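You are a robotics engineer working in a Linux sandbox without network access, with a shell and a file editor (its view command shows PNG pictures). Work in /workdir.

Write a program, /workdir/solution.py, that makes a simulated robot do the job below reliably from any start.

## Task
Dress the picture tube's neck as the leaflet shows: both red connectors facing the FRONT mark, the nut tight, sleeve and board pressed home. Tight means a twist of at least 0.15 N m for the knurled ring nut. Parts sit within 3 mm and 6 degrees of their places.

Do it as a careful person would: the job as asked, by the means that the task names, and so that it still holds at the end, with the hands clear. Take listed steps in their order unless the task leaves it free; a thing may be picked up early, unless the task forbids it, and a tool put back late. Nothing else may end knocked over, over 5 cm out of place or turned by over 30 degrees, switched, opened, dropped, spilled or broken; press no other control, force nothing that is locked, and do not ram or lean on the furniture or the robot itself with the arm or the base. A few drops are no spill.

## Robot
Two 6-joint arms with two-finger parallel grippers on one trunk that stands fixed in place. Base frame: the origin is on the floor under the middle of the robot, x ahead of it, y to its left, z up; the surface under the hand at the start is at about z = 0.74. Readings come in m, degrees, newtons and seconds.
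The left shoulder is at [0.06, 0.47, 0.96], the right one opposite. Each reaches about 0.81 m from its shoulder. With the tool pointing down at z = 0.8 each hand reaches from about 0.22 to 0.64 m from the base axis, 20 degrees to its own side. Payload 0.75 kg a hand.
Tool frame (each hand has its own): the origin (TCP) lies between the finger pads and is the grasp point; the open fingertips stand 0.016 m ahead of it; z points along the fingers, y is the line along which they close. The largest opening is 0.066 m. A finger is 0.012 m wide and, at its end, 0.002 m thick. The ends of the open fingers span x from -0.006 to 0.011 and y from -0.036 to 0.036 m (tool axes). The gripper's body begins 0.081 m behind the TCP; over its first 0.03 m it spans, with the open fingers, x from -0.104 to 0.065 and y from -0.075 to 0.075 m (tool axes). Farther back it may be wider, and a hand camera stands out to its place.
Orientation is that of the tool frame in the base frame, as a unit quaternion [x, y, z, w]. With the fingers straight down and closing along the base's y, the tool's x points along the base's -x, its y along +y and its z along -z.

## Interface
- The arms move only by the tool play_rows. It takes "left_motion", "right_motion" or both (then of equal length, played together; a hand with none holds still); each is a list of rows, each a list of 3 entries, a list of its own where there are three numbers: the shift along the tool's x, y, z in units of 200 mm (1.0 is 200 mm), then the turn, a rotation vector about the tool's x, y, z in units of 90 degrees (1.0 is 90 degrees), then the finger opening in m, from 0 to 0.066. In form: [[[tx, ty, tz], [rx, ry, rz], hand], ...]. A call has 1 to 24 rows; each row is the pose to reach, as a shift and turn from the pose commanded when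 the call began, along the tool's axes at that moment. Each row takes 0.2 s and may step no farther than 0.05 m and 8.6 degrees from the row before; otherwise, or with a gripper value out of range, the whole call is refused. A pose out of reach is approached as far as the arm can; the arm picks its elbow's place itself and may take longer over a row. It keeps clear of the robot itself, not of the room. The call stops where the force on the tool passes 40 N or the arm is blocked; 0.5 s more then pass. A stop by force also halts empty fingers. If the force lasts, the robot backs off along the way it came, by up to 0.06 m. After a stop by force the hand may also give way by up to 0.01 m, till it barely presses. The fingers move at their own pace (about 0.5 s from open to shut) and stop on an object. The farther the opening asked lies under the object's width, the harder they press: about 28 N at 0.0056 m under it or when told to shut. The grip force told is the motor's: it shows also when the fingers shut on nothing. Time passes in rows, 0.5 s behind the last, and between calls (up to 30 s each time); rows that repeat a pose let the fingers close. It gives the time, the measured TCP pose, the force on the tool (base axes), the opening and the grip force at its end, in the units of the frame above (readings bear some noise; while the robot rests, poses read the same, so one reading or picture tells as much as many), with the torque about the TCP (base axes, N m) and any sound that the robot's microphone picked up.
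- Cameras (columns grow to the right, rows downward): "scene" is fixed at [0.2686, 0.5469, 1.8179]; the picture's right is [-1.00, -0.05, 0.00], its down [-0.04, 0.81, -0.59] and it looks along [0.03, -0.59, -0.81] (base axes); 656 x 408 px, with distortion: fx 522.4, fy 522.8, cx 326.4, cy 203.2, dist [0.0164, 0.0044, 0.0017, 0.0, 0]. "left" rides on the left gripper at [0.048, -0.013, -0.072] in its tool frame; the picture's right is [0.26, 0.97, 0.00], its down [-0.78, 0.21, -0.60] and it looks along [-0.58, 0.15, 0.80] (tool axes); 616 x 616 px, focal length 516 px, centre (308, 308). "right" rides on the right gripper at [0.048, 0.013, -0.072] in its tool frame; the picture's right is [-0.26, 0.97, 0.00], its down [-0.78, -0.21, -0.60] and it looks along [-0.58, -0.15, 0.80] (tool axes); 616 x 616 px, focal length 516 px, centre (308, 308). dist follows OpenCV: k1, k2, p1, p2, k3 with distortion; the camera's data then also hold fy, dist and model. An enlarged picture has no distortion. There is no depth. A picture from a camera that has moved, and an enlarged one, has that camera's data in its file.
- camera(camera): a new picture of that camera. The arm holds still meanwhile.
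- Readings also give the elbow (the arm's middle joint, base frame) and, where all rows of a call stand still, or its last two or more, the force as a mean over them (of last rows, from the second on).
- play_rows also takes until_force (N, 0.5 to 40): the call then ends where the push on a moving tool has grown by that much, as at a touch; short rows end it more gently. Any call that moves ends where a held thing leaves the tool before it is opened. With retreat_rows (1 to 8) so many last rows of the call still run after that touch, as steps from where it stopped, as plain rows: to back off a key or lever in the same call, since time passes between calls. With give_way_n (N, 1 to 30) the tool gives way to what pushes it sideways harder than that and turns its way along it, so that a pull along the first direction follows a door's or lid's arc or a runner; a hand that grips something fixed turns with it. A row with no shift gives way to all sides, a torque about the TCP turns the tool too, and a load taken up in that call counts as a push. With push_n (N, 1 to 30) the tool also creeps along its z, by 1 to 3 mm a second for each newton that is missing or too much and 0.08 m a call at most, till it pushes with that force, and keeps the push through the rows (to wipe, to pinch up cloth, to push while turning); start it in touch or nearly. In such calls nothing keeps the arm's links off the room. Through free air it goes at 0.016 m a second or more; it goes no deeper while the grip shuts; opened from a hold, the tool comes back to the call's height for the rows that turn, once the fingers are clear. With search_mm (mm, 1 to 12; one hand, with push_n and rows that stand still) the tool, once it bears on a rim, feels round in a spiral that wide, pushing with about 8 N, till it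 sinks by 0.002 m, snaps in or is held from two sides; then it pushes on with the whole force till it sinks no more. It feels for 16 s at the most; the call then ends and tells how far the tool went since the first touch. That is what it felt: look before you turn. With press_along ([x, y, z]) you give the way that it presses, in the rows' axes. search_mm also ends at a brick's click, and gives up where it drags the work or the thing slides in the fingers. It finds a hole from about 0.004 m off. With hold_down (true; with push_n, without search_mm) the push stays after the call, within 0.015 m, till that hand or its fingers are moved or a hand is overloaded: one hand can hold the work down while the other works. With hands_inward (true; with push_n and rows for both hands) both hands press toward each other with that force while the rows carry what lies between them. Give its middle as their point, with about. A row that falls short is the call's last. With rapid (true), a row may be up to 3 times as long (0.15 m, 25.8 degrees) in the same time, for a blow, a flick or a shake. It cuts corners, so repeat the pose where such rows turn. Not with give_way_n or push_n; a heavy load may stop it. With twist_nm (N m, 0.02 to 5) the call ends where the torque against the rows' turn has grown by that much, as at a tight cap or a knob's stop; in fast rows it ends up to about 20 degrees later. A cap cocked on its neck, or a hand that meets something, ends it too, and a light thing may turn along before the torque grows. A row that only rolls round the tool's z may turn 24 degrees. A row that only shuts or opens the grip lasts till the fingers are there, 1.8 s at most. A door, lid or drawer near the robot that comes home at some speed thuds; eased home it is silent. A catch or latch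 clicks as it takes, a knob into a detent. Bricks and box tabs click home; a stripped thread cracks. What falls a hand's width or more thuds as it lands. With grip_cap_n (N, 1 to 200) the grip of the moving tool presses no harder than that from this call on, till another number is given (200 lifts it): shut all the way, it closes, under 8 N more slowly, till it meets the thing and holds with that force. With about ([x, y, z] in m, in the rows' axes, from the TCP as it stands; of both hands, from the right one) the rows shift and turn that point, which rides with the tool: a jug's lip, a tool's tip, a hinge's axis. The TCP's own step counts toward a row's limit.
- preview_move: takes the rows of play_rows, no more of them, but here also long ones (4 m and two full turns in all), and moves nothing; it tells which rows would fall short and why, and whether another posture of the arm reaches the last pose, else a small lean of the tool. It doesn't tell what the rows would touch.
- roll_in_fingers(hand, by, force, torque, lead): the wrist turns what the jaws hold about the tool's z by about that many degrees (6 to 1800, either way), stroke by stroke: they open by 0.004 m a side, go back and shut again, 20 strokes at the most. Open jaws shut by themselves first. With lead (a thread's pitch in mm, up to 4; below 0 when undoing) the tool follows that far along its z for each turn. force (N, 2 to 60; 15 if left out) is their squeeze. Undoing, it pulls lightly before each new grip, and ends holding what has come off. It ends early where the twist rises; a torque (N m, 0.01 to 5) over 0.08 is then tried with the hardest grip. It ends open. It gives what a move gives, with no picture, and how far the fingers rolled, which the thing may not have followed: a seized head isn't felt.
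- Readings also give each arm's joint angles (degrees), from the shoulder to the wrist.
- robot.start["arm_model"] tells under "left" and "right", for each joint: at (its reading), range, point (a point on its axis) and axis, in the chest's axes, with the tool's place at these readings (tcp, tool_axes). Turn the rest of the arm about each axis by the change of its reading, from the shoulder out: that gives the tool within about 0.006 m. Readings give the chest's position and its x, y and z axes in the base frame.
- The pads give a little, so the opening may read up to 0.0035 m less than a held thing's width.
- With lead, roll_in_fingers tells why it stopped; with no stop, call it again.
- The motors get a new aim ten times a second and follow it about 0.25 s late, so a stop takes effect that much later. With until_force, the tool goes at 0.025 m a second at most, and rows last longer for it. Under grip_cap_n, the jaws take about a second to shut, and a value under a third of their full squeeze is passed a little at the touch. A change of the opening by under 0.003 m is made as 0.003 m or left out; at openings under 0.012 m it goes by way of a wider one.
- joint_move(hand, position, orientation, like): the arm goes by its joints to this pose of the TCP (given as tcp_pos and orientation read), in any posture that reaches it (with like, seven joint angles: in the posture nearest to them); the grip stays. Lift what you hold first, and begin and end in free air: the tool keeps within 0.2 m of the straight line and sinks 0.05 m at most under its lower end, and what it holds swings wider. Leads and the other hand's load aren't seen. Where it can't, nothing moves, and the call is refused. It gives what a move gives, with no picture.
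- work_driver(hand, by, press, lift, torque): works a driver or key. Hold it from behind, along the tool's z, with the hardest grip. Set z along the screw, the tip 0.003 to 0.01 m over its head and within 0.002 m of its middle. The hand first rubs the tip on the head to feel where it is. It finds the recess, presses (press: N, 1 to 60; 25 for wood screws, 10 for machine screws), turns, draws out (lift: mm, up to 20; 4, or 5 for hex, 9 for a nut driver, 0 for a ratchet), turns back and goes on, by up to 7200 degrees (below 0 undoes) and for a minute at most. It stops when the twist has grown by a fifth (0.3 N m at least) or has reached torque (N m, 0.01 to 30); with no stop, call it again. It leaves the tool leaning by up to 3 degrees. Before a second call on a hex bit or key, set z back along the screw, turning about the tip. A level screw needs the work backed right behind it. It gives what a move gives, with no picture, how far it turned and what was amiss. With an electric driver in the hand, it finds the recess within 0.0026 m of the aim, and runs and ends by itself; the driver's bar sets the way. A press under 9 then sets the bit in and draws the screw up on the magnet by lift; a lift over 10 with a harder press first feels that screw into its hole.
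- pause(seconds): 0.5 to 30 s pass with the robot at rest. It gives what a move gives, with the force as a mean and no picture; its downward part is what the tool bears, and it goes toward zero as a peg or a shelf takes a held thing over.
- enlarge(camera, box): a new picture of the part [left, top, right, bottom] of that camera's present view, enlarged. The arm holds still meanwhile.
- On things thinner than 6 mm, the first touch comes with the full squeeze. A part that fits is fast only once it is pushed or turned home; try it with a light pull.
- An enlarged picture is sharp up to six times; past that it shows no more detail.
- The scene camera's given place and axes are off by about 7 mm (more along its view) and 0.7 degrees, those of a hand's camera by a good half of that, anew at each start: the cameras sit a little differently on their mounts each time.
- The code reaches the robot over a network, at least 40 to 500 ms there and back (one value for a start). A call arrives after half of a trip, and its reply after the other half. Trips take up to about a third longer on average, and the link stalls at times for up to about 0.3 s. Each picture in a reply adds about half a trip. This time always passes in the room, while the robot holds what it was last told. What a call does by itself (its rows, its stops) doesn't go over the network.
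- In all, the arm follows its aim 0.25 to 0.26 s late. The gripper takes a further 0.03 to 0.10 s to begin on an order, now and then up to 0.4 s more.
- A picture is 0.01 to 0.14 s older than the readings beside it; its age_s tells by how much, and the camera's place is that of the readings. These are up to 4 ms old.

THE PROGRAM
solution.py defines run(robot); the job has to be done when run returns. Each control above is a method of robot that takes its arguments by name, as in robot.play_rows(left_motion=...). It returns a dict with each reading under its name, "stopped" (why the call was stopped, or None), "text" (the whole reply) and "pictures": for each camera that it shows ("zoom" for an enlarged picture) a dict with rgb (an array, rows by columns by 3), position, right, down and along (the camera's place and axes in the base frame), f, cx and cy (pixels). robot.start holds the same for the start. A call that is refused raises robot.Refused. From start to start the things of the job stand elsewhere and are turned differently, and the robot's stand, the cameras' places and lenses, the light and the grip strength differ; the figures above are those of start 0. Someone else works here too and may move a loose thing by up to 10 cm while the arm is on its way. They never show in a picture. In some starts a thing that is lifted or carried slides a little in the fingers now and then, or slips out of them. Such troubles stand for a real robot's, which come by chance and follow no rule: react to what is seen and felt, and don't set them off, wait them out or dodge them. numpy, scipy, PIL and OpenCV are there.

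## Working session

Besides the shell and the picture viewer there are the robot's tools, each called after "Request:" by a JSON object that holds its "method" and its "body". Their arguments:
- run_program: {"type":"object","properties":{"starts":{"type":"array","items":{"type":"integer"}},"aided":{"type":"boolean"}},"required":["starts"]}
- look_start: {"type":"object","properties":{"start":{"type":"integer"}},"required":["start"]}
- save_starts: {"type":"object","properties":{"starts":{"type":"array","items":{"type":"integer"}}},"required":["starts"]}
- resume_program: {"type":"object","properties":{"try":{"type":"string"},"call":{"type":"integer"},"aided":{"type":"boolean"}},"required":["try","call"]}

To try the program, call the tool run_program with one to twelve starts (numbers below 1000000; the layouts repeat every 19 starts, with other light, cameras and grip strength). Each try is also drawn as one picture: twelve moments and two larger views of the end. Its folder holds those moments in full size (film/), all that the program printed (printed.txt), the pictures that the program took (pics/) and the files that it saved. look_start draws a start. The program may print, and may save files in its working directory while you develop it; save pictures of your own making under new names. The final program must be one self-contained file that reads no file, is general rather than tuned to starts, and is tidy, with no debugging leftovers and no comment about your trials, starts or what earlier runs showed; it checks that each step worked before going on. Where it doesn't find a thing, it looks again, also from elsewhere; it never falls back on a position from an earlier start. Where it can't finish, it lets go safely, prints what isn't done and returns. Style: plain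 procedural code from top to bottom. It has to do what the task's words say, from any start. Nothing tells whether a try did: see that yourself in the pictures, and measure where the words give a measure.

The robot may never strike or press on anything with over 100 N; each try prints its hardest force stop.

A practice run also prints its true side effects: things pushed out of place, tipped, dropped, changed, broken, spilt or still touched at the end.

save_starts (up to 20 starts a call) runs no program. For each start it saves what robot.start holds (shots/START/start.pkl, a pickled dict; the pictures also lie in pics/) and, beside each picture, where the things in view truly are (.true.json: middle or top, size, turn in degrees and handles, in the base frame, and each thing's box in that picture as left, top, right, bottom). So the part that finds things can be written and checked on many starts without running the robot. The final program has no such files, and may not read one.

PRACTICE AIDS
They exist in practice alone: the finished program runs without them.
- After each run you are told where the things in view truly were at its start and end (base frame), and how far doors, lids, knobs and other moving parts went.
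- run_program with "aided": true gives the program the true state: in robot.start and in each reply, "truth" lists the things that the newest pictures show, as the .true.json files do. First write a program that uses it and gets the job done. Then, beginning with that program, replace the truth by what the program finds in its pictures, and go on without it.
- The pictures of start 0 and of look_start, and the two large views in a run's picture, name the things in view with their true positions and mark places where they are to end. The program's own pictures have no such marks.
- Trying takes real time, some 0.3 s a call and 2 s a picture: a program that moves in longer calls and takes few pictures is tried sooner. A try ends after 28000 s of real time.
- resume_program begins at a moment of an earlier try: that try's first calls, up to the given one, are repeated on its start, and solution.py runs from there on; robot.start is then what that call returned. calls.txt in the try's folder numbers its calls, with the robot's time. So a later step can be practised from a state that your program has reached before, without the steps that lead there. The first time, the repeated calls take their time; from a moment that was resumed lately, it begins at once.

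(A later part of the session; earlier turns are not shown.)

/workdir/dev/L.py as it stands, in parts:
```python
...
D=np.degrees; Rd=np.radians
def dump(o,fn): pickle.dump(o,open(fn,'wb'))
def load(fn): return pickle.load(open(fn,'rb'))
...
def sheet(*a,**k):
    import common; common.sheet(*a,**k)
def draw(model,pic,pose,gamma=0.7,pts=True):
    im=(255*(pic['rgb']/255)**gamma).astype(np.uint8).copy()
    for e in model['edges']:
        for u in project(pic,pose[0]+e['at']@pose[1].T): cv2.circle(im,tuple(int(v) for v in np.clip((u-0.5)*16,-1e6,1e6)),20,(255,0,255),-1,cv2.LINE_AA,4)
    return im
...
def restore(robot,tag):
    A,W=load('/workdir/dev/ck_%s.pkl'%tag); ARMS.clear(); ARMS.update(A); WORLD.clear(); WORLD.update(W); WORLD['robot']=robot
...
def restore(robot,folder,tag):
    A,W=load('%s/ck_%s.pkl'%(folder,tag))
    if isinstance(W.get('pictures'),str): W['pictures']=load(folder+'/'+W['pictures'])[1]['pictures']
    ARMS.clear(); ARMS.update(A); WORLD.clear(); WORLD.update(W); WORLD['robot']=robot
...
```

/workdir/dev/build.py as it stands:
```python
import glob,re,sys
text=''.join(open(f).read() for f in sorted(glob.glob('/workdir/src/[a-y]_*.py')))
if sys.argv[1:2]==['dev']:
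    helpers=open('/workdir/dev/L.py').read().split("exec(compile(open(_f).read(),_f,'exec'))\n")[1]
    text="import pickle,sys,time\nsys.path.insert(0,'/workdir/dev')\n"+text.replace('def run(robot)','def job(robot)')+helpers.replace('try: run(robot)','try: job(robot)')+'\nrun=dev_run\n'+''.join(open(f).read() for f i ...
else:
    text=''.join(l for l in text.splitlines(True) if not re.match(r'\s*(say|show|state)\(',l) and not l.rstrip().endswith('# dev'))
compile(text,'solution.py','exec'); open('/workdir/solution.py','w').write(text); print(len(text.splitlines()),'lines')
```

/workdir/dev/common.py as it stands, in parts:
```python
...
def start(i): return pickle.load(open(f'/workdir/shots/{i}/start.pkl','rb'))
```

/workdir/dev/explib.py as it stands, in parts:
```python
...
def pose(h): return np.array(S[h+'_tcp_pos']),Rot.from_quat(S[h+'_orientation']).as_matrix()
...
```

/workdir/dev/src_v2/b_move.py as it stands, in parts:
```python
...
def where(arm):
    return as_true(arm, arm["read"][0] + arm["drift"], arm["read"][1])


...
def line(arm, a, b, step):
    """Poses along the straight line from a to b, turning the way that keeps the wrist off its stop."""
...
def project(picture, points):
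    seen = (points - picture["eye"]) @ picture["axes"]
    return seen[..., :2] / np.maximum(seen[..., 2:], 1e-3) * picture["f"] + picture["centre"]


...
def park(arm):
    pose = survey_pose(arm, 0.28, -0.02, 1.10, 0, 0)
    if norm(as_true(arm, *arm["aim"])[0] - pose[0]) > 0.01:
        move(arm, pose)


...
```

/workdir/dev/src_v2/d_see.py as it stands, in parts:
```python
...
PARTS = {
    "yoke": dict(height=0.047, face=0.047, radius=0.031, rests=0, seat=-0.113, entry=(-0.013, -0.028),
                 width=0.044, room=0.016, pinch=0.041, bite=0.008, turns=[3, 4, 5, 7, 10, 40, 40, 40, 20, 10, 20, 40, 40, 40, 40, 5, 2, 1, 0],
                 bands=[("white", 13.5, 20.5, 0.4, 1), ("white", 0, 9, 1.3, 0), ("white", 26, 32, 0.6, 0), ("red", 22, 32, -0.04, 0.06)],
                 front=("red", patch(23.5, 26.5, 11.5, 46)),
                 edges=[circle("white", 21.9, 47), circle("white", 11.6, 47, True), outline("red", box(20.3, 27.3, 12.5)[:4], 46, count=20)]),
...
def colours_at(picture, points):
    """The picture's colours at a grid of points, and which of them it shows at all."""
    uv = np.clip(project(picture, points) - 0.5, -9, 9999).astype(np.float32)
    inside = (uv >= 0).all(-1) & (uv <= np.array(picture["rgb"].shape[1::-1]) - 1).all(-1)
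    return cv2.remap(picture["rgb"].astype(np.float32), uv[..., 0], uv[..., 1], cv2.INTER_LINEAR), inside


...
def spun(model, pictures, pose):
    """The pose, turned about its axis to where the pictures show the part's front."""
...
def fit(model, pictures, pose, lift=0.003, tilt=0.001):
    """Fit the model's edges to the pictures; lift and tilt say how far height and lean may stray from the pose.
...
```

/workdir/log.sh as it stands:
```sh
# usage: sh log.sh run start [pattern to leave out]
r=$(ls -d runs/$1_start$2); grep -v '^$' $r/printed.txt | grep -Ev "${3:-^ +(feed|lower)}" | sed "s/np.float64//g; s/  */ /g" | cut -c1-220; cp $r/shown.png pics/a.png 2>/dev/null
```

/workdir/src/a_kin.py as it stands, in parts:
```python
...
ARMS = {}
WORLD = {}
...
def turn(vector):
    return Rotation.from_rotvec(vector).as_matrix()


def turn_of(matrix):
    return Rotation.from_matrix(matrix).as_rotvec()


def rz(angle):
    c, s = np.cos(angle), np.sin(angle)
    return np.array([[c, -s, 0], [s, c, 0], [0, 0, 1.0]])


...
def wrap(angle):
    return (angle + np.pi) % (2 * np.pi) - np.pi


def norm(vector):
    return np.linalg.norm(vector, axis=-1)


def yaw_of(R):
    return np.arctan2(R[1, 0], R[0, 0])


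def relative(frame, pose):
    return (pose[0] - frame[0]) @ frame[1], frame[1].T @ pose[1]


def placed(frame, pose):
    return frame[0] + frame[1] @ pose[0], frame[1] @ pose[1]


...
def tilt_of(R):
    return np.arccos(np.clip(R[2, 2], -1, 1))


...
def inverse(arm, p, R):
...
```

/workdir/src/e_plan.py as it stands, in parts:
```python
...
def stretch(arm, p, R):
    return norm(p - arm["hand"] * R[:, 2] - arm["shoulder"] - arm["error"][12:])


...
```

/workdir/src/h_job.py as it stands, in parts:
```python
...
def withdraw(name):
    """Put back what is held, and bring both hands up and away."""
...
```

View /workdir/pics/a.png

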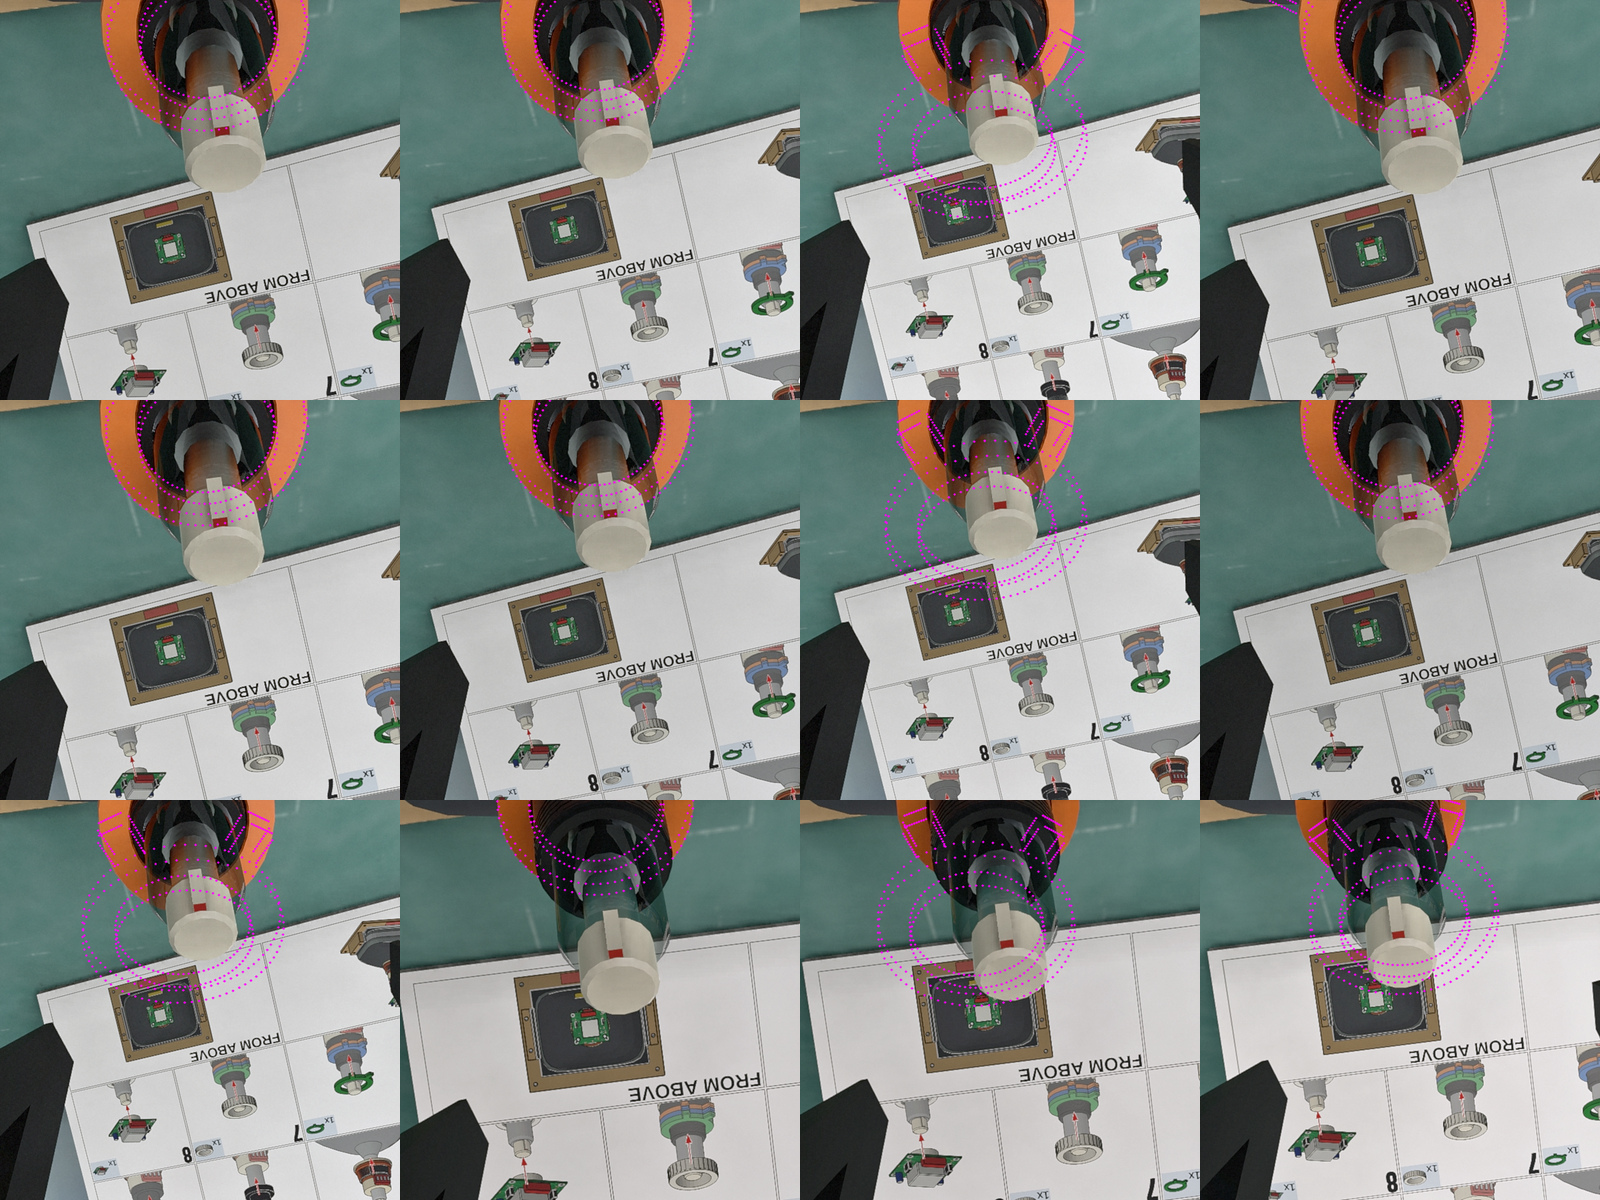

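```bash
cd /workdir; cp -r src dev/src_v3; cat >> src/d_see.py <<'E'


def grain(picture, point, blur):
    """The direction of the edges at each pixel, as the vector of its doubled angle, spread by the blur (in m at the point)."""
    smooth = cv2.GaussianBlur(np.sqrt(picture["rgb"] + np.float32(2)), (0, 0), 1.5)
    gx, gy = (cv2.Sobel(smooth, -1, a, 1 - a, scale=1 / 8) for a in (1, 0))
    field = cv2.GaussianBlur(np.stack([gy * gy - gx * gx, -2 * gx * gy, gx * gx + gy * gy], -1).sum(2), (0, 0), 1)
    return cv2.GaussianBlur(field[..., :2] / (field[..., 2:] + 0.006), (0, 0), blur * picture["f"] / norm(point - picture["eye"]))


def support(model, picture, field, places, R):
    """How well the model's edges run along the picture's, whatever their colours, at each of the places."""
    at, off, along = (np.concatenate([edge[key] for edge in model["edges"]]) @ R.T for key in ("at", "off", "along"))
    side, middle = np.concatenate([np.full(len(edge["at"]), edge["side"]) for edge in model["edges"]]), places.mean(0)
    use = side * np.sum(off * (middle + at - picture["eye"]), 1) <= 0
    u, v = (project(picture, middle + at[use] + 1e-4 * along[use]) - project(picture, middle + at[use])).T
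    uv, angle = (project(picture, places[:, None] + at[use]) - 0.5).astype(np.float32), 2 * np.arctan2(v, u)
    seen = cv2.remap(field, uv[..., 0], uv[..., 1], cv2.INTER_LINEAR)
    return (seen[..., 0] @ np.cos(angle) + seen[..., 1] @ np.sin(angle)) / len(angle)


def pose_in_fingers(model, picture, pose):
    """Where a held part is, which may have slid along the pads, swung between them or spun. Unchanged is likeliest."""
    (p, R), axes, steps = pose, picture["tool"][1], np.arange(-0.012, 0.0125, 0.001)
    lever, shifts = picture["tool"][0] + 0.013 * axes[:, 2] - p, np.stack(np.broadcast_arrays(steps[:, None], 0, steps), -1).reshape(-1, 3)
    coarse, sharp = (grain(picture, p + lever, blur) for blur in (0.0005, 0.00025))

    def odds(places, R_new):
        slide, swing = norm(places + R_new @ R.T @ lever - p - lever), tilt_of(R.T @ R_new)
        return 1 - 0.13 * np.hypot(slide / 0.007, swing / 0.2) ** 0.5

    def worth(pose):
        return support(model, picture, sharp, pose[0][None], pose[1])[0] * odds(*pose)

    found = []
    for swing, spin in itertools.product(np.radians(np.arange(-24, 25, 3)), np.radians(np.arange(-15, 16, 5)) if "front" in model else [0]):
        swung = turn(swing * axes[:, 1])
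        places, R_new = p + lever - swung @ lever + shifts @ axes.T, swung @ R @ rz(spin)
        scores = support(model, picture, coarse, places, R_new) * odds(places, R_new)
        found.append((scores.max(), (places[scores.argmax()], R_new)))
    moved = max(found, key=lambda f: f[0])[1]
    fits = [fit(model, [picture], start, 0.003, tilt)[0] for start in (pose, moved) for tilt in (0.002, 0.05)]
    best = max([pose, moved] + fits, key=worth)
    return best, worth(best)
E
cat > dev/z7.py <<'E'
import sys; sys.path.insert(0,'/workdir/dev')
from L import *
S=load('dev/held.pkl'); rows=[]; t0=time.time()
for s in S[int(sys.argv[1])::2]:
    model=PARTS[s['name']]; held=relative(s['pics'][0]['tool'],s['pose'])
    if s['run']=='038_start56' and s['name']=='board': s['pics']=s['pics'][:5]
    for k,p in enumerate(s['pics']):
        p=dict(p); p['rgb']=cv2.imdecode(p['rgb'],1); t=p['truth']
        if not t: continue
        tl=min(t['tilt'],180-t['tilt'])
        q,sup=pose_in_fingers(model,p,placed(p['tool'],held)); new=relative(p['tool'],q)
        ye=D(wrap(2*(yaw_of(q[1])-Rd(t['yaw']-90)))/2) if 'front' in model else 0
        rows.append((s['run'],s['name'],p['i'],k,tl,D(tilt_of(q[1]))-tl,ye,sup,D(turn_of(new[1]@held[1].T)),(new[0]-held[0])*1000,(new[0]-relative(p['tool'],p['old'])[0])*1000))
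        held=new
dump(rows,'dev/rows%s.pkl'%sys.argv[1]); print(time.time()-t0)
E
cat > dev/z8.py <<'E'
import sys; sys.path.insert(0,'/workdir/dev')
from L import *
R=sorted(load('dev/rows0.pkl')+load('dev/rows1.pkl'),key=lambda r:(r[1],r[0],r[2]))
for n in PARTS:
    r=[x for x in R if x[1]==n]; e=np.array([x[5] for x in r]); d=np.array([x[6] for x in r])
    print(n,len(r),'tilt rms %.1f'%np.sqrt((e**2).mean()),'yaw rms %.1f'%np.sqrt((d**2).mean(0)),'support',np.percentile([x[7] for x in r],[0,10,50]).round(2),'moved',sum(norm(x[9])>1 for x in r if x[3]),'vs old',np.median([x[10] for x in r],0).round(2))
    for x in r:
        if abs(x[5])>=2.5 or abs(x[6])>3.5 or x[7]<0.35: print('   ',x[0],x[2],x[3],'true',x[4],'err %.1f yaw %.1f sup %.2f'%x[5:8],x[8].round(1),x[9].round(1))
E
export OMP_NUM_THREADS=1; python3 dev/z7.py 0 & python3 dev/z7.py 1; wait; python3 dev/z8.py
```

```text
355.0082211494446
362.9752266407013
yoke 160 tilt rms 2.3 yaw rms 1.4 support [0.56 0.67 0.85] moved 13 vs old [-0.08  0.01  0.08]
    034_start49 13 6 true 22 err 10.2 yaw 13.1 sup 0.61 [-7.8 20.9 -6.4] [ 3.  -0.  -2.6]
    034_start49 14 7 true 4 err 25.9 yaw -2.2 sup 0.56 [13.3  3.1  6.9] [ 3.7 -0.   5.2]
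sleeve 119 tilt rms 0.4 yaw rms 0.0 support [0.48 0.57 0.68] moved 6 vs old [-0.  0. -0.]
orange ring 134 tilt rms 1.0 yaw rms 1.2 support [0.35 0.52 0.78] moved 6 vs old [ 0.   -0.   -0.02]
    034_start56 23 1 true 9 err -8.4 yaw -0.1 sup 0.35 [ 0. 15. -0.] [-1.2 -0.  -0. ]
    038_start44 28 0 true 24 err 0.5 yaw 4.4 sup 0.78 [-0.1 -0.1 -0.3] [-0.  -0.1 -0.1]
    038_start44 29 1 true 24 err 0.4 yaw 4.6 sup 0.87 [ 0. -0. -0.] [-0. -0. -0.]
    038_start49 32 0 true 26 err 0.6 yaw 4.5 sup 0.68 [-2.4 -5.9  2.1] [-2.4  0.9  0.5]
    038_start49 35 3 true 16 err 3.9 yaw -2.5 sup 0.50 [  0.2 -21.    0.6] [-0.4  0.  -1.3]
    038_start54 21 0 true 24 err -0.4 yaw 5.1 sup 0.74 [1.4 0.  2.6] [-0.  -0.8 -0.2]
    038_start54 22 1 true 24 err -0.1 yaw 4.9 sup 0.83 [-0. -0.  0.] [-0.  0.  0.]
    038_start56 34 3 true 11 err 3.7 yaw -0.4 sup 0.43 [  0. -15.  -0.] [-0.7 -0.  -1.2]
blue ring 95 tilt rms 0.7 yaw rms 0.5 support [0.46 0.54 0.76] moved 3 vs old [ 0.01 -0.    0.01]
green ring 105 tilt rms 0.8 yaw rms 0.9 support [0.46 0.59 0.77] moved 1 vs old [ 0.01  0.   -0.01]
    034_start47 34 0 true 0 err 3.0 yaw 0.0 sup 0.75 [ 0.  -3.  -0.1] [-0.8 -0.3 -0.8]
    034_start48 38 3 true 3 err -2.6 yaw 0.2 sup 0.84 [-0.  0. -0.] [0. 0. 0.]
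    038_start52 40 0 true 29 err -0.5 yaw -3.6 sup 0.69 [-0.  -0.9 -2.4] [-0.5 -0.3  0.5]
    038_start54 45 0 true 0 err 3.0 yaw 1.1 sup 0.68 [-0.3 -3.  -0.8] [0.9 4.  1.6]
    038_start54 46 1 true 0 err 2.5 yaw 1.2 sup 0.82 [0. 0. 0.] [-0. -0.  0.]
nut 83 tilt rms 0.3 yaw rms 0.0 support [0.67 0.73 0.87] moved 1 vs old [-0.03 -0.01  0.05]
board 153 tilt rms 1.2 yaw rms 0.9 support [0.46 0.53 0.63] moved 11 vs old [ 0.13  0.08 -0.03]
    032_start40 39 0 true 0 err 3.0 yaw 0.5 sup 0.67 [ 0.  -3.   0.9] [ 0.5 -1.  -0.9]
    032_start40 40 1 true 0 err 3.2 yaw 0.6 sup 0.73 [-0.  0.  0.] [-0. -0. -0.]
    032_start40 41 2 true 1 err 3.1 yaw 0.4 sup 0.71 [-0.  0. -0.] [-0. -0.  0.]
    032_start42 52 1 true 0 err 2.6 yaw 0.3 sup 0.65 [-0. -0. -0.] [0. 0. 0.]
    034_start26 68 2 true 6 err -2.6 yaw 0.8 sup 0.49 [-0.  3.  0.] [2.2 0.  1.9]
    034_start46 49 0 true 0 err 3.0 yaw 0.9 sup 0.50 [ 0.1 -3.  -0.6] [-1.9  1.5 -0.7]
    034_start46 50 1 true 0 err 3.0 yaw 1.0 sup 0.54 [-0.  0.  0.] [ 0. -0.  0.]
    034_start46 52 3 true 3 err -2.7 yaw 0.9 sup 0.53 [-0.  0.  0.] [-0. -0.  0.]
    038_start52 60 1 true 3 err -2.6 yaw 0.3 sup 0.64 [-0. -0.  0.] [0. 0. 2.]
    038_start56 95 4 true 11 err 3.0 yaw 1.8 sup 0.63 [-0. -0. -0.] [ 0. -0.  0.]
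```

```bash
cd /workdir; cat > dev/z10.py <<'E'
import sys; sys.path.insert(0,'/workdir/dev')
from L import *
S=load('dev/neck.pkl'); out={}; ims=[]
for s in S:
    p=dict(s['pic']); t=p['truth']; n=s['name']; model=PARTS[n]
    if not t or t['centre'][2]<0.85: continue
    p['rgb']=cv2.imdecode(p['rgb'],1); q=s['old']
    u=project(p,q[0]); 
    if s['run'] in('038_start42','038_start44','038_start49') and n=='orange ring': continue
    ye=D(wrap(2*(yaw_of(q[1])-Rd(t['yaw']-90)))/2) if 'front' in model else 0
    ze=(q[0][2]+model['height']/2-t['centre'][2]-s['tube'][0][2]+0.9467)*1000
    sup=support(model,p,grain(p,q[0],0.00025),q[0][None],q[1])[0]; ag=fit(model,[p],q)[1]
    out.setdefault(n,[]).append((ye,ze,sup,ag))
    if abs(ye)>2 or abs(ze)>2.2 or ag<0.33: print(len(ims),s['run'],s['i'],n,t['yaw'],t['tilt'],'yaw err %.1f z err %.1f sup %.2f agree %.2f'%(ye,ze,sup,ag)); ims.append(draw(model,p,q))
for n,v in out.items():
    v=np.array(v); print(n,len(v),'mean',v.mean(0).round(2),'sd',v.std(0).round(2),'min',v.min(0).round(2))
sheet(ims[:12],'pics/a.png',4,0.65)
E
python3 dev/z10.py
```

```text
0 032_start40 48 board -88.0 0 yaw err 1.6 z err 2.4 sup 0.75 agree 0.56
1 032_start41 47 board -90.0 0 yaw err 1.1 z err 2.4 sup 0.78 agree 0.53
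2 032_start42 10 yoke -89.0 0 yaw err 0.5 z err 2.4 sup 0.69 agree 0.72
3 032_start42 54 board -91.0 0 yaw err -3.2 z err 0.5 sup 0.43 agree 0.37
4 032_start45 48 board -134.0 0 yaw err 1.8 z err 3.1 sup 0.78 agree 0.64
5 032_start47 28 blue ring -86.0 0 yaw err -2.1 z err 0.6 sup 0.54 agree 0.44
6 032_start48 30 green ring -87.0 0 yaw err -2.3 z err 1.3 sup 0.50 agree 0.44
7 032_start49 15 yoke -89.0 0 yaw err 0.1 z err 2.6 sup 0.55 agree 0.24
8 032_start51 37 green ring -89.0 0 yaw err -2.6 z err 1.6 sup 0.48 agree 0.38
9 032_start56 17 orange ring -75.0 0 yaw err -15.0 z err 0.6 sup 0.31 agree 0.37
10 032_start56 47 board -93.0 0 yaw err -1.2 z err 2.6 sup 0.62 agree 0.48
11 034_start56 21 orange ring -89.0 15 yaw err -4.0 z err -6.5 sup 0.48 agree 0.43
12 038_start52 25 orange ring -88.0 0 yaw err -2.3 z err 0.5 sup 0.41 agree 0.49
13 038_start54 25 orange ring -97.0 0 yaw err 11.4 z err 1.0 sup 0.39 agree 0.43
14 038_start56 6 yoke -89.0 0 yaw err -0.5 z err 2.6 sup 0.63 agree 0.58
yoke 31 mean [-0.42  1.75  0.63  0.58] sd [0.83 0.33 0.07 0.09] min [-1.85  1.03  0.49  0.24]
sleeve 29 mean [0.   1.48 0.4  0.48] sd [0.   0.38 0.06 0.05] min [0.   0.7  0.27 0.38]
orange ring 27 mean [-0.2   0.78  0.47  0.46] sd [3.74 1.47 0.05 0.03] min [-14.99  -6.51   0.31   0.37]
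blue ring 25 mean [-0.42  0.91  0.55  0.49] sd [0.68 0.39 0.05 0.03] min [-2.05  0.32  0.42  0.44]
green ring 24 mean [-0.27  1.    0.55  0.49] sd [0.91 0.42 0.05 0.04] min [-2.55  0.41  0.46  0.38]
nut 47 mean [0.   0.32 0.69 0.69] sd [0.   0.43 0.05 0.07] min [ 0.   -0.6   0.58  0.55]
board 21 mean [0.34 1.12 0.69 0.59] sd [1.12 0.96 0.11 0.11] min [-3.18 -1.45  0.43  0.37]
```

View /workdir/pics/a.png

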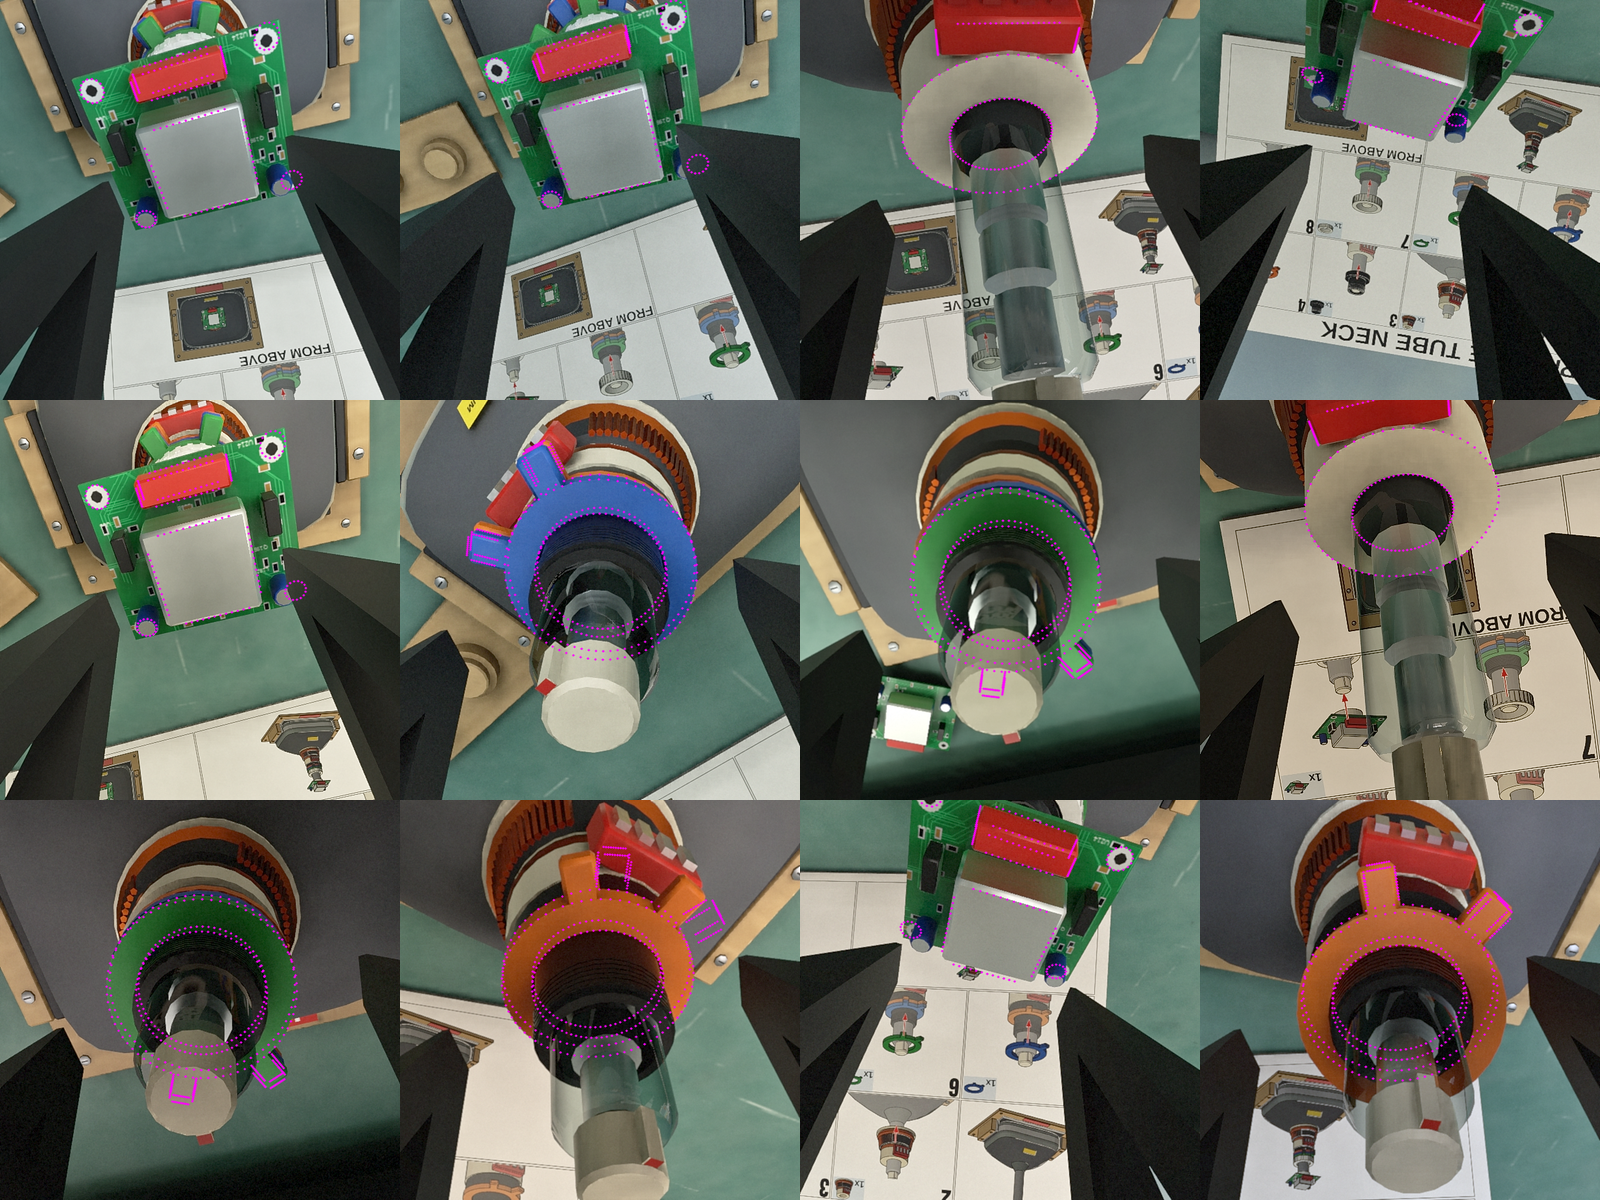

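```bash
cd /workdir; cat > dev/z11.py <<'E'
import sys; sys.path.insert(0,'/workdir/dev')
from L import *
import json
from PIL import Image
S=load('dev/neck.pkl'); ims=[]
for run,i,op in (('032_start49',15,None),('032_start42',54,None)):
  for s in S:
    if s['run']==run and s['i']==i:
        p=dict(s['pic']); p['rgb']=cv2.imdecode(p['rgb'],1); op=PARTS[s['name']]['width']+0.012
        for side in (-1,1):
            xs=np.arange(-0.03,0.03,0.0001); zs=np.arange(-0.03,0.03,0.0001)
            g=np.stack(np.broadcast_arrays(xs[None],side*op/2,zs[:,None]),-1)
            rgb,ins=colours_at(p,p['tool'][0]+g@p['tool'][1].T)
            im=(255*(rgb/255)**0.5).astype(np.uint8).copy()
            for k in range(0,600,50):
                cv2.line(im,(k,0),(k,599),(255,0,0) if k==300 else (255,255,0),1); cv2.line(im,(0,k),(599,k),(255,0,0) if k==300 else (255,255,0),1)
            ims.append(im)
sheet(ims,'pics/a.png',2,0.9)
E
python3 dev/z11.py
```

```text
(no output)
```

View /workdir/pics/a.png

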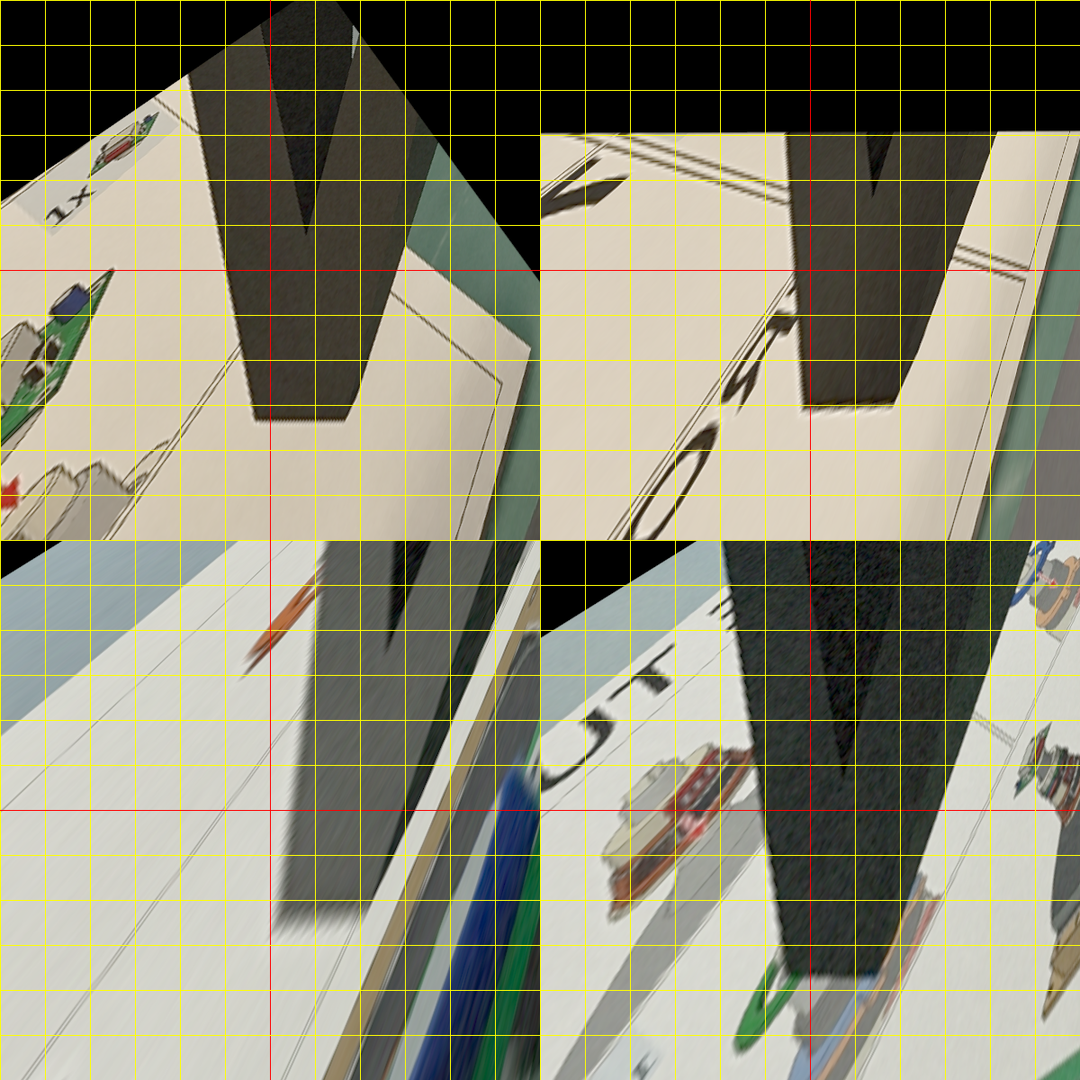

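```bash
cd /workdir; sh log.sh 038 49 'XXX' | awk '/TEST DROP/,0' | grep -v found | sed -n 1,75p
```

```text
Looking again: TEST DROP from 0.08.
TROUBLE ['dress', 'fetch', 'pick', 'pick', 'm']
CHECKPOINT trouble1 494.5
TRUTH orange ring [0.545, -0.42, 0.761] -68.0 tilt 31
#29stray orange ring [ 0.549 -0.421 0.758] votes 4.0 [ 0.5488 -0.4214 0.759 ] tilt 32 agree 0.47
leg orange ring right lean 14 turn 210 cost 54 None
#30 inspect orange ring [-0.3 0.2 0.3] 0.7 agree 0.56
#31 inspect orange ring [0.2 0.2 0.7] -0.9 agree 0.55
#32 held orange ring [-0.2 0.2 16.5] moved [-3.2 -2. -2.5] [-3.1 -5.3 0.8] agree 0.47 open 43.0
#33 held orange ring [-0.7 0.1 17.4] moved [-0.5 -0.1 0.9] [ 0.5 -1. 0.9] agree 0.80 open 43.0
#34 held orange ring [-0.8 0.1 17.5] moved [-0. 0.1 0. ] [ 0.1 -0.1 -0.2] agree 0.78 open 42.9
 feed [-4.3 -5.2 3.9] [ 0. -1. 1.]
 feed [ -4.4 -3.3 -14.8] [-4. -3. 3.]
 feed [ -2.4 -0.8 -20.9] [ 0. -0. 2.]
 feed [ -0.5 0.4 -21.3] [ 0. 0. -0.]
 feed [ 0.1 1. -21.2] [-2. -1. 1.]
 feed [ 1.4 -0. -22.8] [-0. -0. 2.]
 feed [ 0.9 0.4 -25.2] [4. 4. 4.]
 feed [ 0.4 -0.5 -27.5] [4. 5. 4.]
 feed [ -0.3 -0.2 -39.1] [5. 5. 4.]
 feed [ -0.5 0.2 -40.2] [3. 3. 0.]
#35 held orange ring [-0.7 0.2 16.2] moved [ 0. 0.1 -1.3] [ 0.4 -17.2 0.5] agree 0.47 open 42.9
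 lower [ -2.8 -0.6 -23.4] lag [7.4 5.7 7.4] -0.1 F [0. 2. 6.] o 42.9
 lower [ -2.8 -0.6 -23.4] lag [ 8.4 6.6 10.7] -0.1 F [-0. -0. 6.] o 42.9
 lower [ -2.8 -0.6 -23.4] lag [ 9.6 7.6 14. ] -0.1 F [1. 1. 9.] o 42.9
bottom orange ring 17.6 snapped False
#36 on neck orange ring [ 0.9 0.6 11.6] [ 0.7 0.1 -1.7] agree 0.40
AGAIN orange ring
HEARD None stopped in row 4 (right hand): the arm was blocked; the commanded pose is now the measured one 686.8
Looking again: the right hand has met something.
TROUBLE ['dress', 'make_sure', 'settle']
CHECKPOINT trouble2 688.0
TRUTH orange ring [0.504, -0.06, 0.908] -90.0 tilt 15
HEARD None stopped in row 14 (right hand): the arm was blocked; the commanded pose is now the measured one 697.8
Looking again: the right arm was stopped: stopped in row 14 (right hand): the arm was blocked; the commanded pose is now the measured one.
TROUBLE ['dress', 'withdraw', 'park', 'move']
CHECKPOINT trouble3 699.0
TRUTH orange ring [0.504, -0.06, 0.908] -90.0 tilt 15
#37stray orange ring [ 0.545 -0.169 0.749] votes 0.3 [ 0.525 -0.189 0.7372] tilt 0 agree 0.00
HEARD None stopped in row 6 (right hand): the force on the tool passed its limit at 60 N (the readings are from after the stop); the commanded pose is now the measured one 815.0
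Looking again: the right arm was stopped: stopped in row 6 (right hand): the force on the tool passed its limit at 60 N (the readings are from after the stop); the commanded pose is now the measured one.
TROUBLE ['dress', 'find_stray', 'close_views', 'move']
CHECKPOINT trouble4 816.2
TRUTH orange ring [0.504, -0.06, 0.908] -90.0 tilt 15
#38stray orange ring [ 0.521 -0.099 0.8 ] votes 0.3 [ 0.5359 -0.0781 0.8029] tilt 25 agree 0.09
#39stray orange ring [ 0.525 -0.151 0.758] votes 0.3 [ 0.5061 -0.1692 0.7531] tilt 21 agree 0.02
#40 on neck orange ring [ 2.7 1.1 16.4] [ 0. -0.6 89.9] agree 0.14
#41 on neck orange ring [-0.4 -0.3 20.8] [-0.2 -0.3 0. ] agree 0.13
#42 on neck orange ring [ 1.3 -1.1 55.6] [-0. 0.1 10.4] agree 0.06
Looking again: the orange ring is not to be seen on the neck.
TROUBLE ['dress', 'make_sure', 'look_at_neck']
CHECKPOINT trouble5 982.5
TRUTH orange ring [0.504, -0.06, 0.908] -90.0 tilt 15
#43stray orange ring [ 0.529 -0.101 0.8 ] votes 0.3 [ 0.5463 -0.0807 0.7952] tilt 20 agree 0.07
#44stray orange ring [ 0.545 -0.159 0.758] votes 0.3 [ 0.524 -0.1785 0.7467] tilt 0 agree 0.01
#45stray orange ring [0.579 0.067 0.74 ] votes 0.2 [0.5526 0.0447 0.7286] tilt 19 agree 0.02
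#46 on neck orange ring [ 2. 0.9 16.8] [-0.2 -0.4 89.5] agree 0.14
#47 on neck orange ring [-1. -0.4 21. ] [0.2 0.1 0.1] agree 0.13
#48 on neck orange ring [ 0.7 -1.2 55.4] [-0.1 0. 10.6] agree 0.07
Looking again: the orange ring is not to be seen on the neck.
TROUBLE ['dress', 'make_sure', 'look_at_neck']
CHECKPOINT trouble6 1174.7
TRUTH orange ring [0.504, -0.06, 0.908] -90.0 tilt 15
#49stray orange ring [ 0.515 -0.097 0.8 ] votes 0.3 [ 0.5309 -0.0757 0.8078] tilt 22 agree 0.10
#50stray orange ring [0.567 0.069 0.74 ] votes 0.2 [0.547 0.049 0.7282] tilt 0 agree 0.00
#51stray orange ring [ 0.523 -0.149 0.758] votes 0.2 [ 0.5005 -0.1714 0.7394] tilt 22 agree 0.02
#52 on neck orange ring [ 0.4 0.2 17. ] [-0.3 -0.4 85.8] agree 0.15
#53 on neck orange ring [-1.7 -0.5 22. ] [-0.3 -0.1 -0.1] agree 0.14
#54 on neck orange ring [-0.2 -3.3 56.2] [-0. -0. 6.1] agree 0.08
Looking again: the orange ring is not to be seen on the neck.
TROUBLE ['dress', 'make_sure', 'look_at_neck']
CHECKPOINT trouble7 1366.9
TRUTH orange ring [0.504, -0.06, 0.908] -90.0 tilt 15
#55stray orange ring [ 0.529 -0.101 0.8 ] votes 0.3 [ 0.5345 -0.0811 0.8068] tilt 19 agree 0.06
#56stray orange ring [ 0.563 -0.129 0.749] votes 0.3 [ 0.5797 -0.1145 0.753 ] tilt 14 agree 0.03
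```

```bash
cd /workdir; ls runs/038_start49/film; cat > dev/z12.py <<'E'
import sys; sys.path.insert(0,'/workdir/dev')
from L import *
F=load('runs/038_start49/fits.pkl')
for i in range(33,42):
    n,p,q=F[i]; print(i,p['by'],p['tool'][0],'lean',D(np.arccos(-p['tool'][1][2,2])).round(1),D(p['joints']).round(1))
for k in range(2,6):
    A,W=load('runs/038_start49/ck_trouble%d.pkl'%k); a=A['right']; print(k,where(a)[0],D(inverse(a,*a['read'])).round(1),a['force'],a['opening'],'stretch',stretch(a,*where(a)), A['left']['read'][0])
print(W['tube'][0],W['leaflet'],D(a['error'][:6]))
E
python3 dev/z12.py; awk '$2>680 && $2<700' runs/038_start49/calls.txt;  awk '$2>800 && $2<820' runs/038_start49/calls.txt
```

```text
00_0s.png
01_51s.png
02_99s.png
03_209s.png
04_297s.png
05_454s.png
06_632s.png
07_862s.png
08_983s.png
09_1175s.png
10_1367s.png
11_1570s.png
33 inspect_held [ 0.5377 -0.4152  0.8056] lean 27.9 [ 15.4  40.6  94.1 -41.7  31.8  -5.1]
34 inspect_held [ 0.5051 -0.0622  0.9874] lean 13.8 [44.6 60.6 15.7 -5.7 90.1 14.7]
35 inspect_held [ 0.5061 -0.0624  0.9229] lean 7.7 [44.6 69.8  9.7 -5.7 93.8 15.1]
36 look_at_neck [ 0.5065 -0.0615  0.9191] lean 7.2 [44.6 73.   4.  -5.7 96.8 14.7]
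37 find_stray [ 0.6177 -0.5208  1.0374] lean 7.0 [ -6.2  62.3   1.5   3.7 110.4 -53.2]
38 find_stray [ 0.53   -0.147   1.0292] lean 31.5 [  45.5   53.4   25.7  -32.    93.  -105.4]
39 find_stray [ 0.5067 -0.2006  1.0312] lean 31.9 [ 43.1  52.7  26.8 -33.4 106.4 -81.4]
40 look_at_neck [ 0.5118 -0.0672  0.9727] lean 21.0 [ 46.   52.7  34.7 -12.6  74.3  30. ]
41 look_at_neck [ 0.5118 -0.0672  0.9725] lean 21.0 [ 46.   52.7  34.7 -12.6  74.3  30. ]
2 [ 0.5035 -0.0654  0.9233] [44.2 70.   9.2 -4.4 95.2 18.2] [-0.2 -0.2 -0.1] 0.06 stretch 0.6036862078317659 [0.2775 0.4925 1.097 ]
3 [ 0.5349 -0.3448  1.1491] [ 15.7  45.6   9.3  -1.8 117.2  11.9] [3.7 1.3 1.7] 0.06 stretch 0.6040178186913808 [0.2775 0.4925 1.097 ]
4 [ 0.4501 -0.7585  1.0661] [-40.9  51.   18.6  12.9 120.4 -69.7] [ 9.3 -7.2  3. ] 0.0659 stretch 0.5987002116997596 [0.2779 0.4918 1.0968]
5 [ 0.5119 -0.0676  0.9714] [ 46.1  52.8  34.8 -12.6  74.2  30.1] [0.4 1.1 1.8] 0.0659 stretch 0.5773576247480335 [0.277  0.4918 1.0965]
[ 0.5088 -0.0619  0.9462] [(array([0.7021, 0.0314, 0.8732]), array([[-0.0365,  0.4998, -0.8654],
       [-0.9993, -0.0183,  0.0316],
       [ 0.    ,  0.8659,  0.5001]]), np.float64(0.22958572503876207), 0.158, 0)] [-0.5111 -0.0848  0.2223  1.1956  0.3579 -2.9264]
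391 680.9 s play_rows
392 681.1 s enlarge
393 683.3 s play_rows
394 684.8 s play_rows
395 686.8 s play_rows
396 688.0 s pause
397 688.2 s camera
398 689.6 s play_rows
399 690.6 s play_rows
400 692.1 s play_rows
401 693.8 s play_rows
402 697.8 s play_rows
403 699.0 s pause
404 699.2 s camera
463 804.6 s play_rows
464 806.3 s play_rows
465 806.5 s enlarge
466 807.8 s play_rows
467 808.9 s play_rows
468 809.1 s enlarge
469 812.7 s play_rows
470 812.9 s enlarge
471 815.0 s play_rows
472 816.2 s pause
473 816.4 s camera
474 819.4 s play_rows
```

View /workdir/runs/038_start49/film.png

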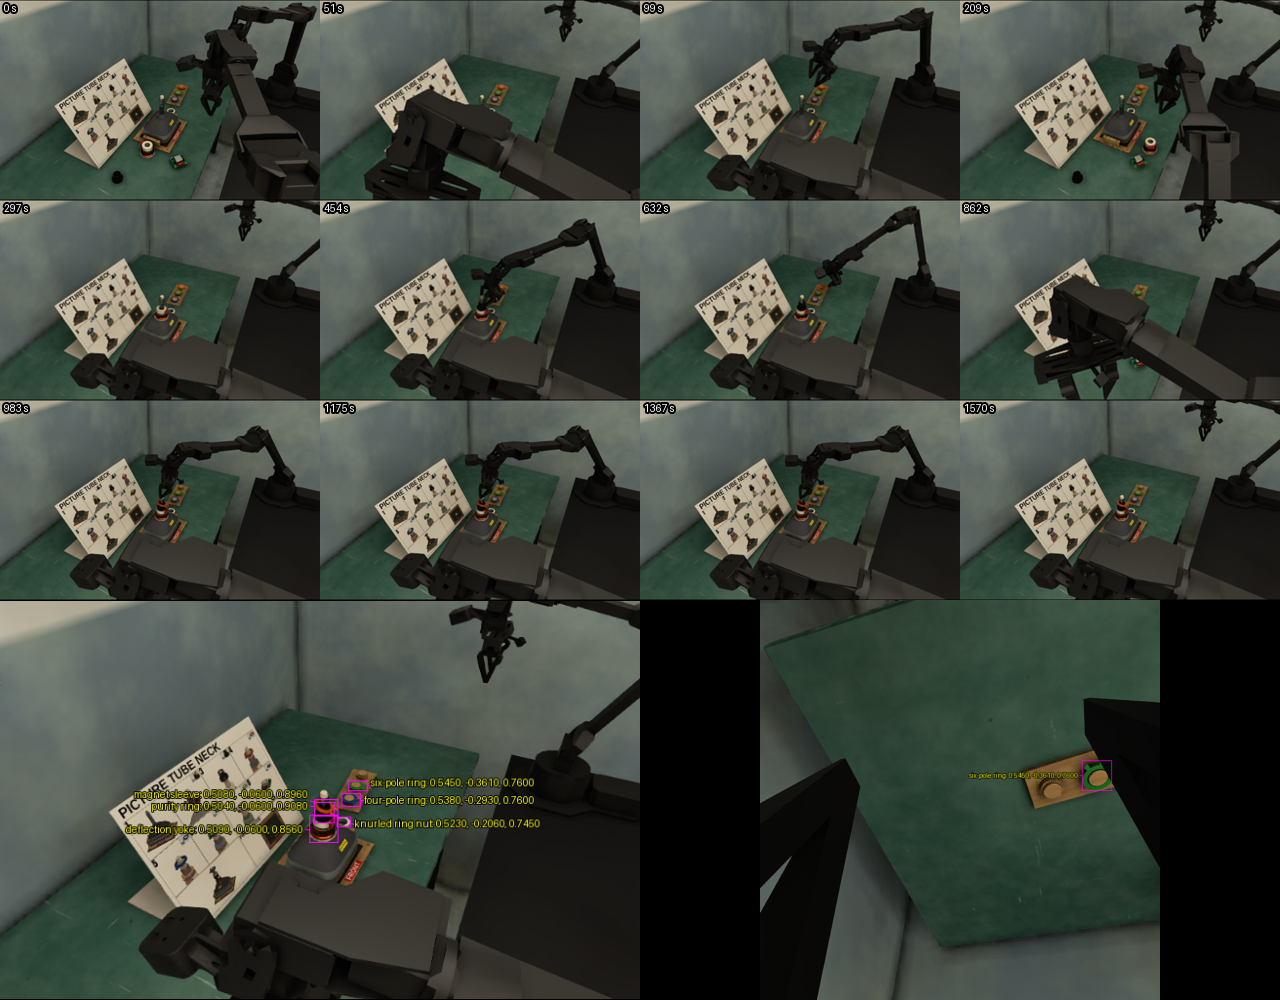

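```bash
cd /workdir; cat > dev/x6.py <<'E'
def job(robot):
    print(robot.start['text']); print(robot.start.keys())
    restore(robot,'/workdir/runs/038_start49','trouble2')
    print(load('/workdir/shots/0/start.pkl')['arm_model']['right'] if __import__('os').path.exists('/workdir/shots/0/start.pkl') else '')
    pr=robot.play_rows
    class W:
        def __getattr__(s,k): return getattr(robot,k)
        def play_rows(s,**k):
            r=pr(**k); a=ARMS['right']; rows=k.get('right_motion')
            print('--- rows',len(rows),np.round(rows[-1][0],3),np.round(rows[-1][1],3),'aim before',a['aim'][0],D(turn_of(a['aim'][1]@a['read'][1].T)).round(1),'read before',a['read'][0])
            print('   ',[l for l in r['text'].split('\n') if not l.startswith(('left','chest','stops so'))])
            return r
    WORLD['robot']=W()
    try: withdraw('orange ring')
    except LookupError as e: print(e)
    a=ARMS['right']
    try: park(a)
    except LookupError as e: print(e)
    print(a['aim'][0],a['read'][0],D(turn_of(a['aim'][1]@a['read'][1].T)).round(1))
E
python3 dev/build.py dev dev/x6.py
```

```text
1531 lines
```

Request:
{"method": "resume_program", "body": {"try": "038_start49", "call": 396, "aided": true}}

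```text
start 49: the program ran to its end; ended at 699 s after 6 calls; force stops 0; side effects: none; picture: runs/039_start49/film.png
truly, at the start (base frame, m): deflection yoke middle [0.505, 0.081, 0.763], turned 83.0 degrees; purity ring middle [0.551, -0.428, 0.76], turned -69.0 degrees; four-pole ring middle [0.538, -0.294, 0.76], turned -104.0 degrees; six-pole ring middle [0.544, -0.361, 0.76], turned -79.0 degrees; magnet sleeve middle [0.545, 0.245, 0.756], turned -61.0 degrees; knurled ring nut middle [0.523, -0.206, 0.745], turned 29.0 degrees; neck board middle [0.366, 0.072, 0.754], turned -131.0 degrees
truly, at the end (base frame, m): deflection yoke middle [0.509, -0.06, 0.856], turned -92.0 degrees; purity ring middle [0.504, -0.06, 0.908], turned -90.0 degrees; four-pole ring middle [0.538, -0.293, 0.76], turned -104.0 degrees; six-pole ring middle [0.545, -0.361, 0.76], turned -79.0 degrees; magnet sleeve middle [0.508, -0.06, 0.896], turned -98.0 degrees; knurled ring nut middle [0.523, -0.206, 0.745], turned 29.0 degrees; neck board middle [0.366, 0.072, 0.754], turned -131.0 degrees; peg board middle [0.548, -0.36, 0.752], turned -84.0 degrees
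```

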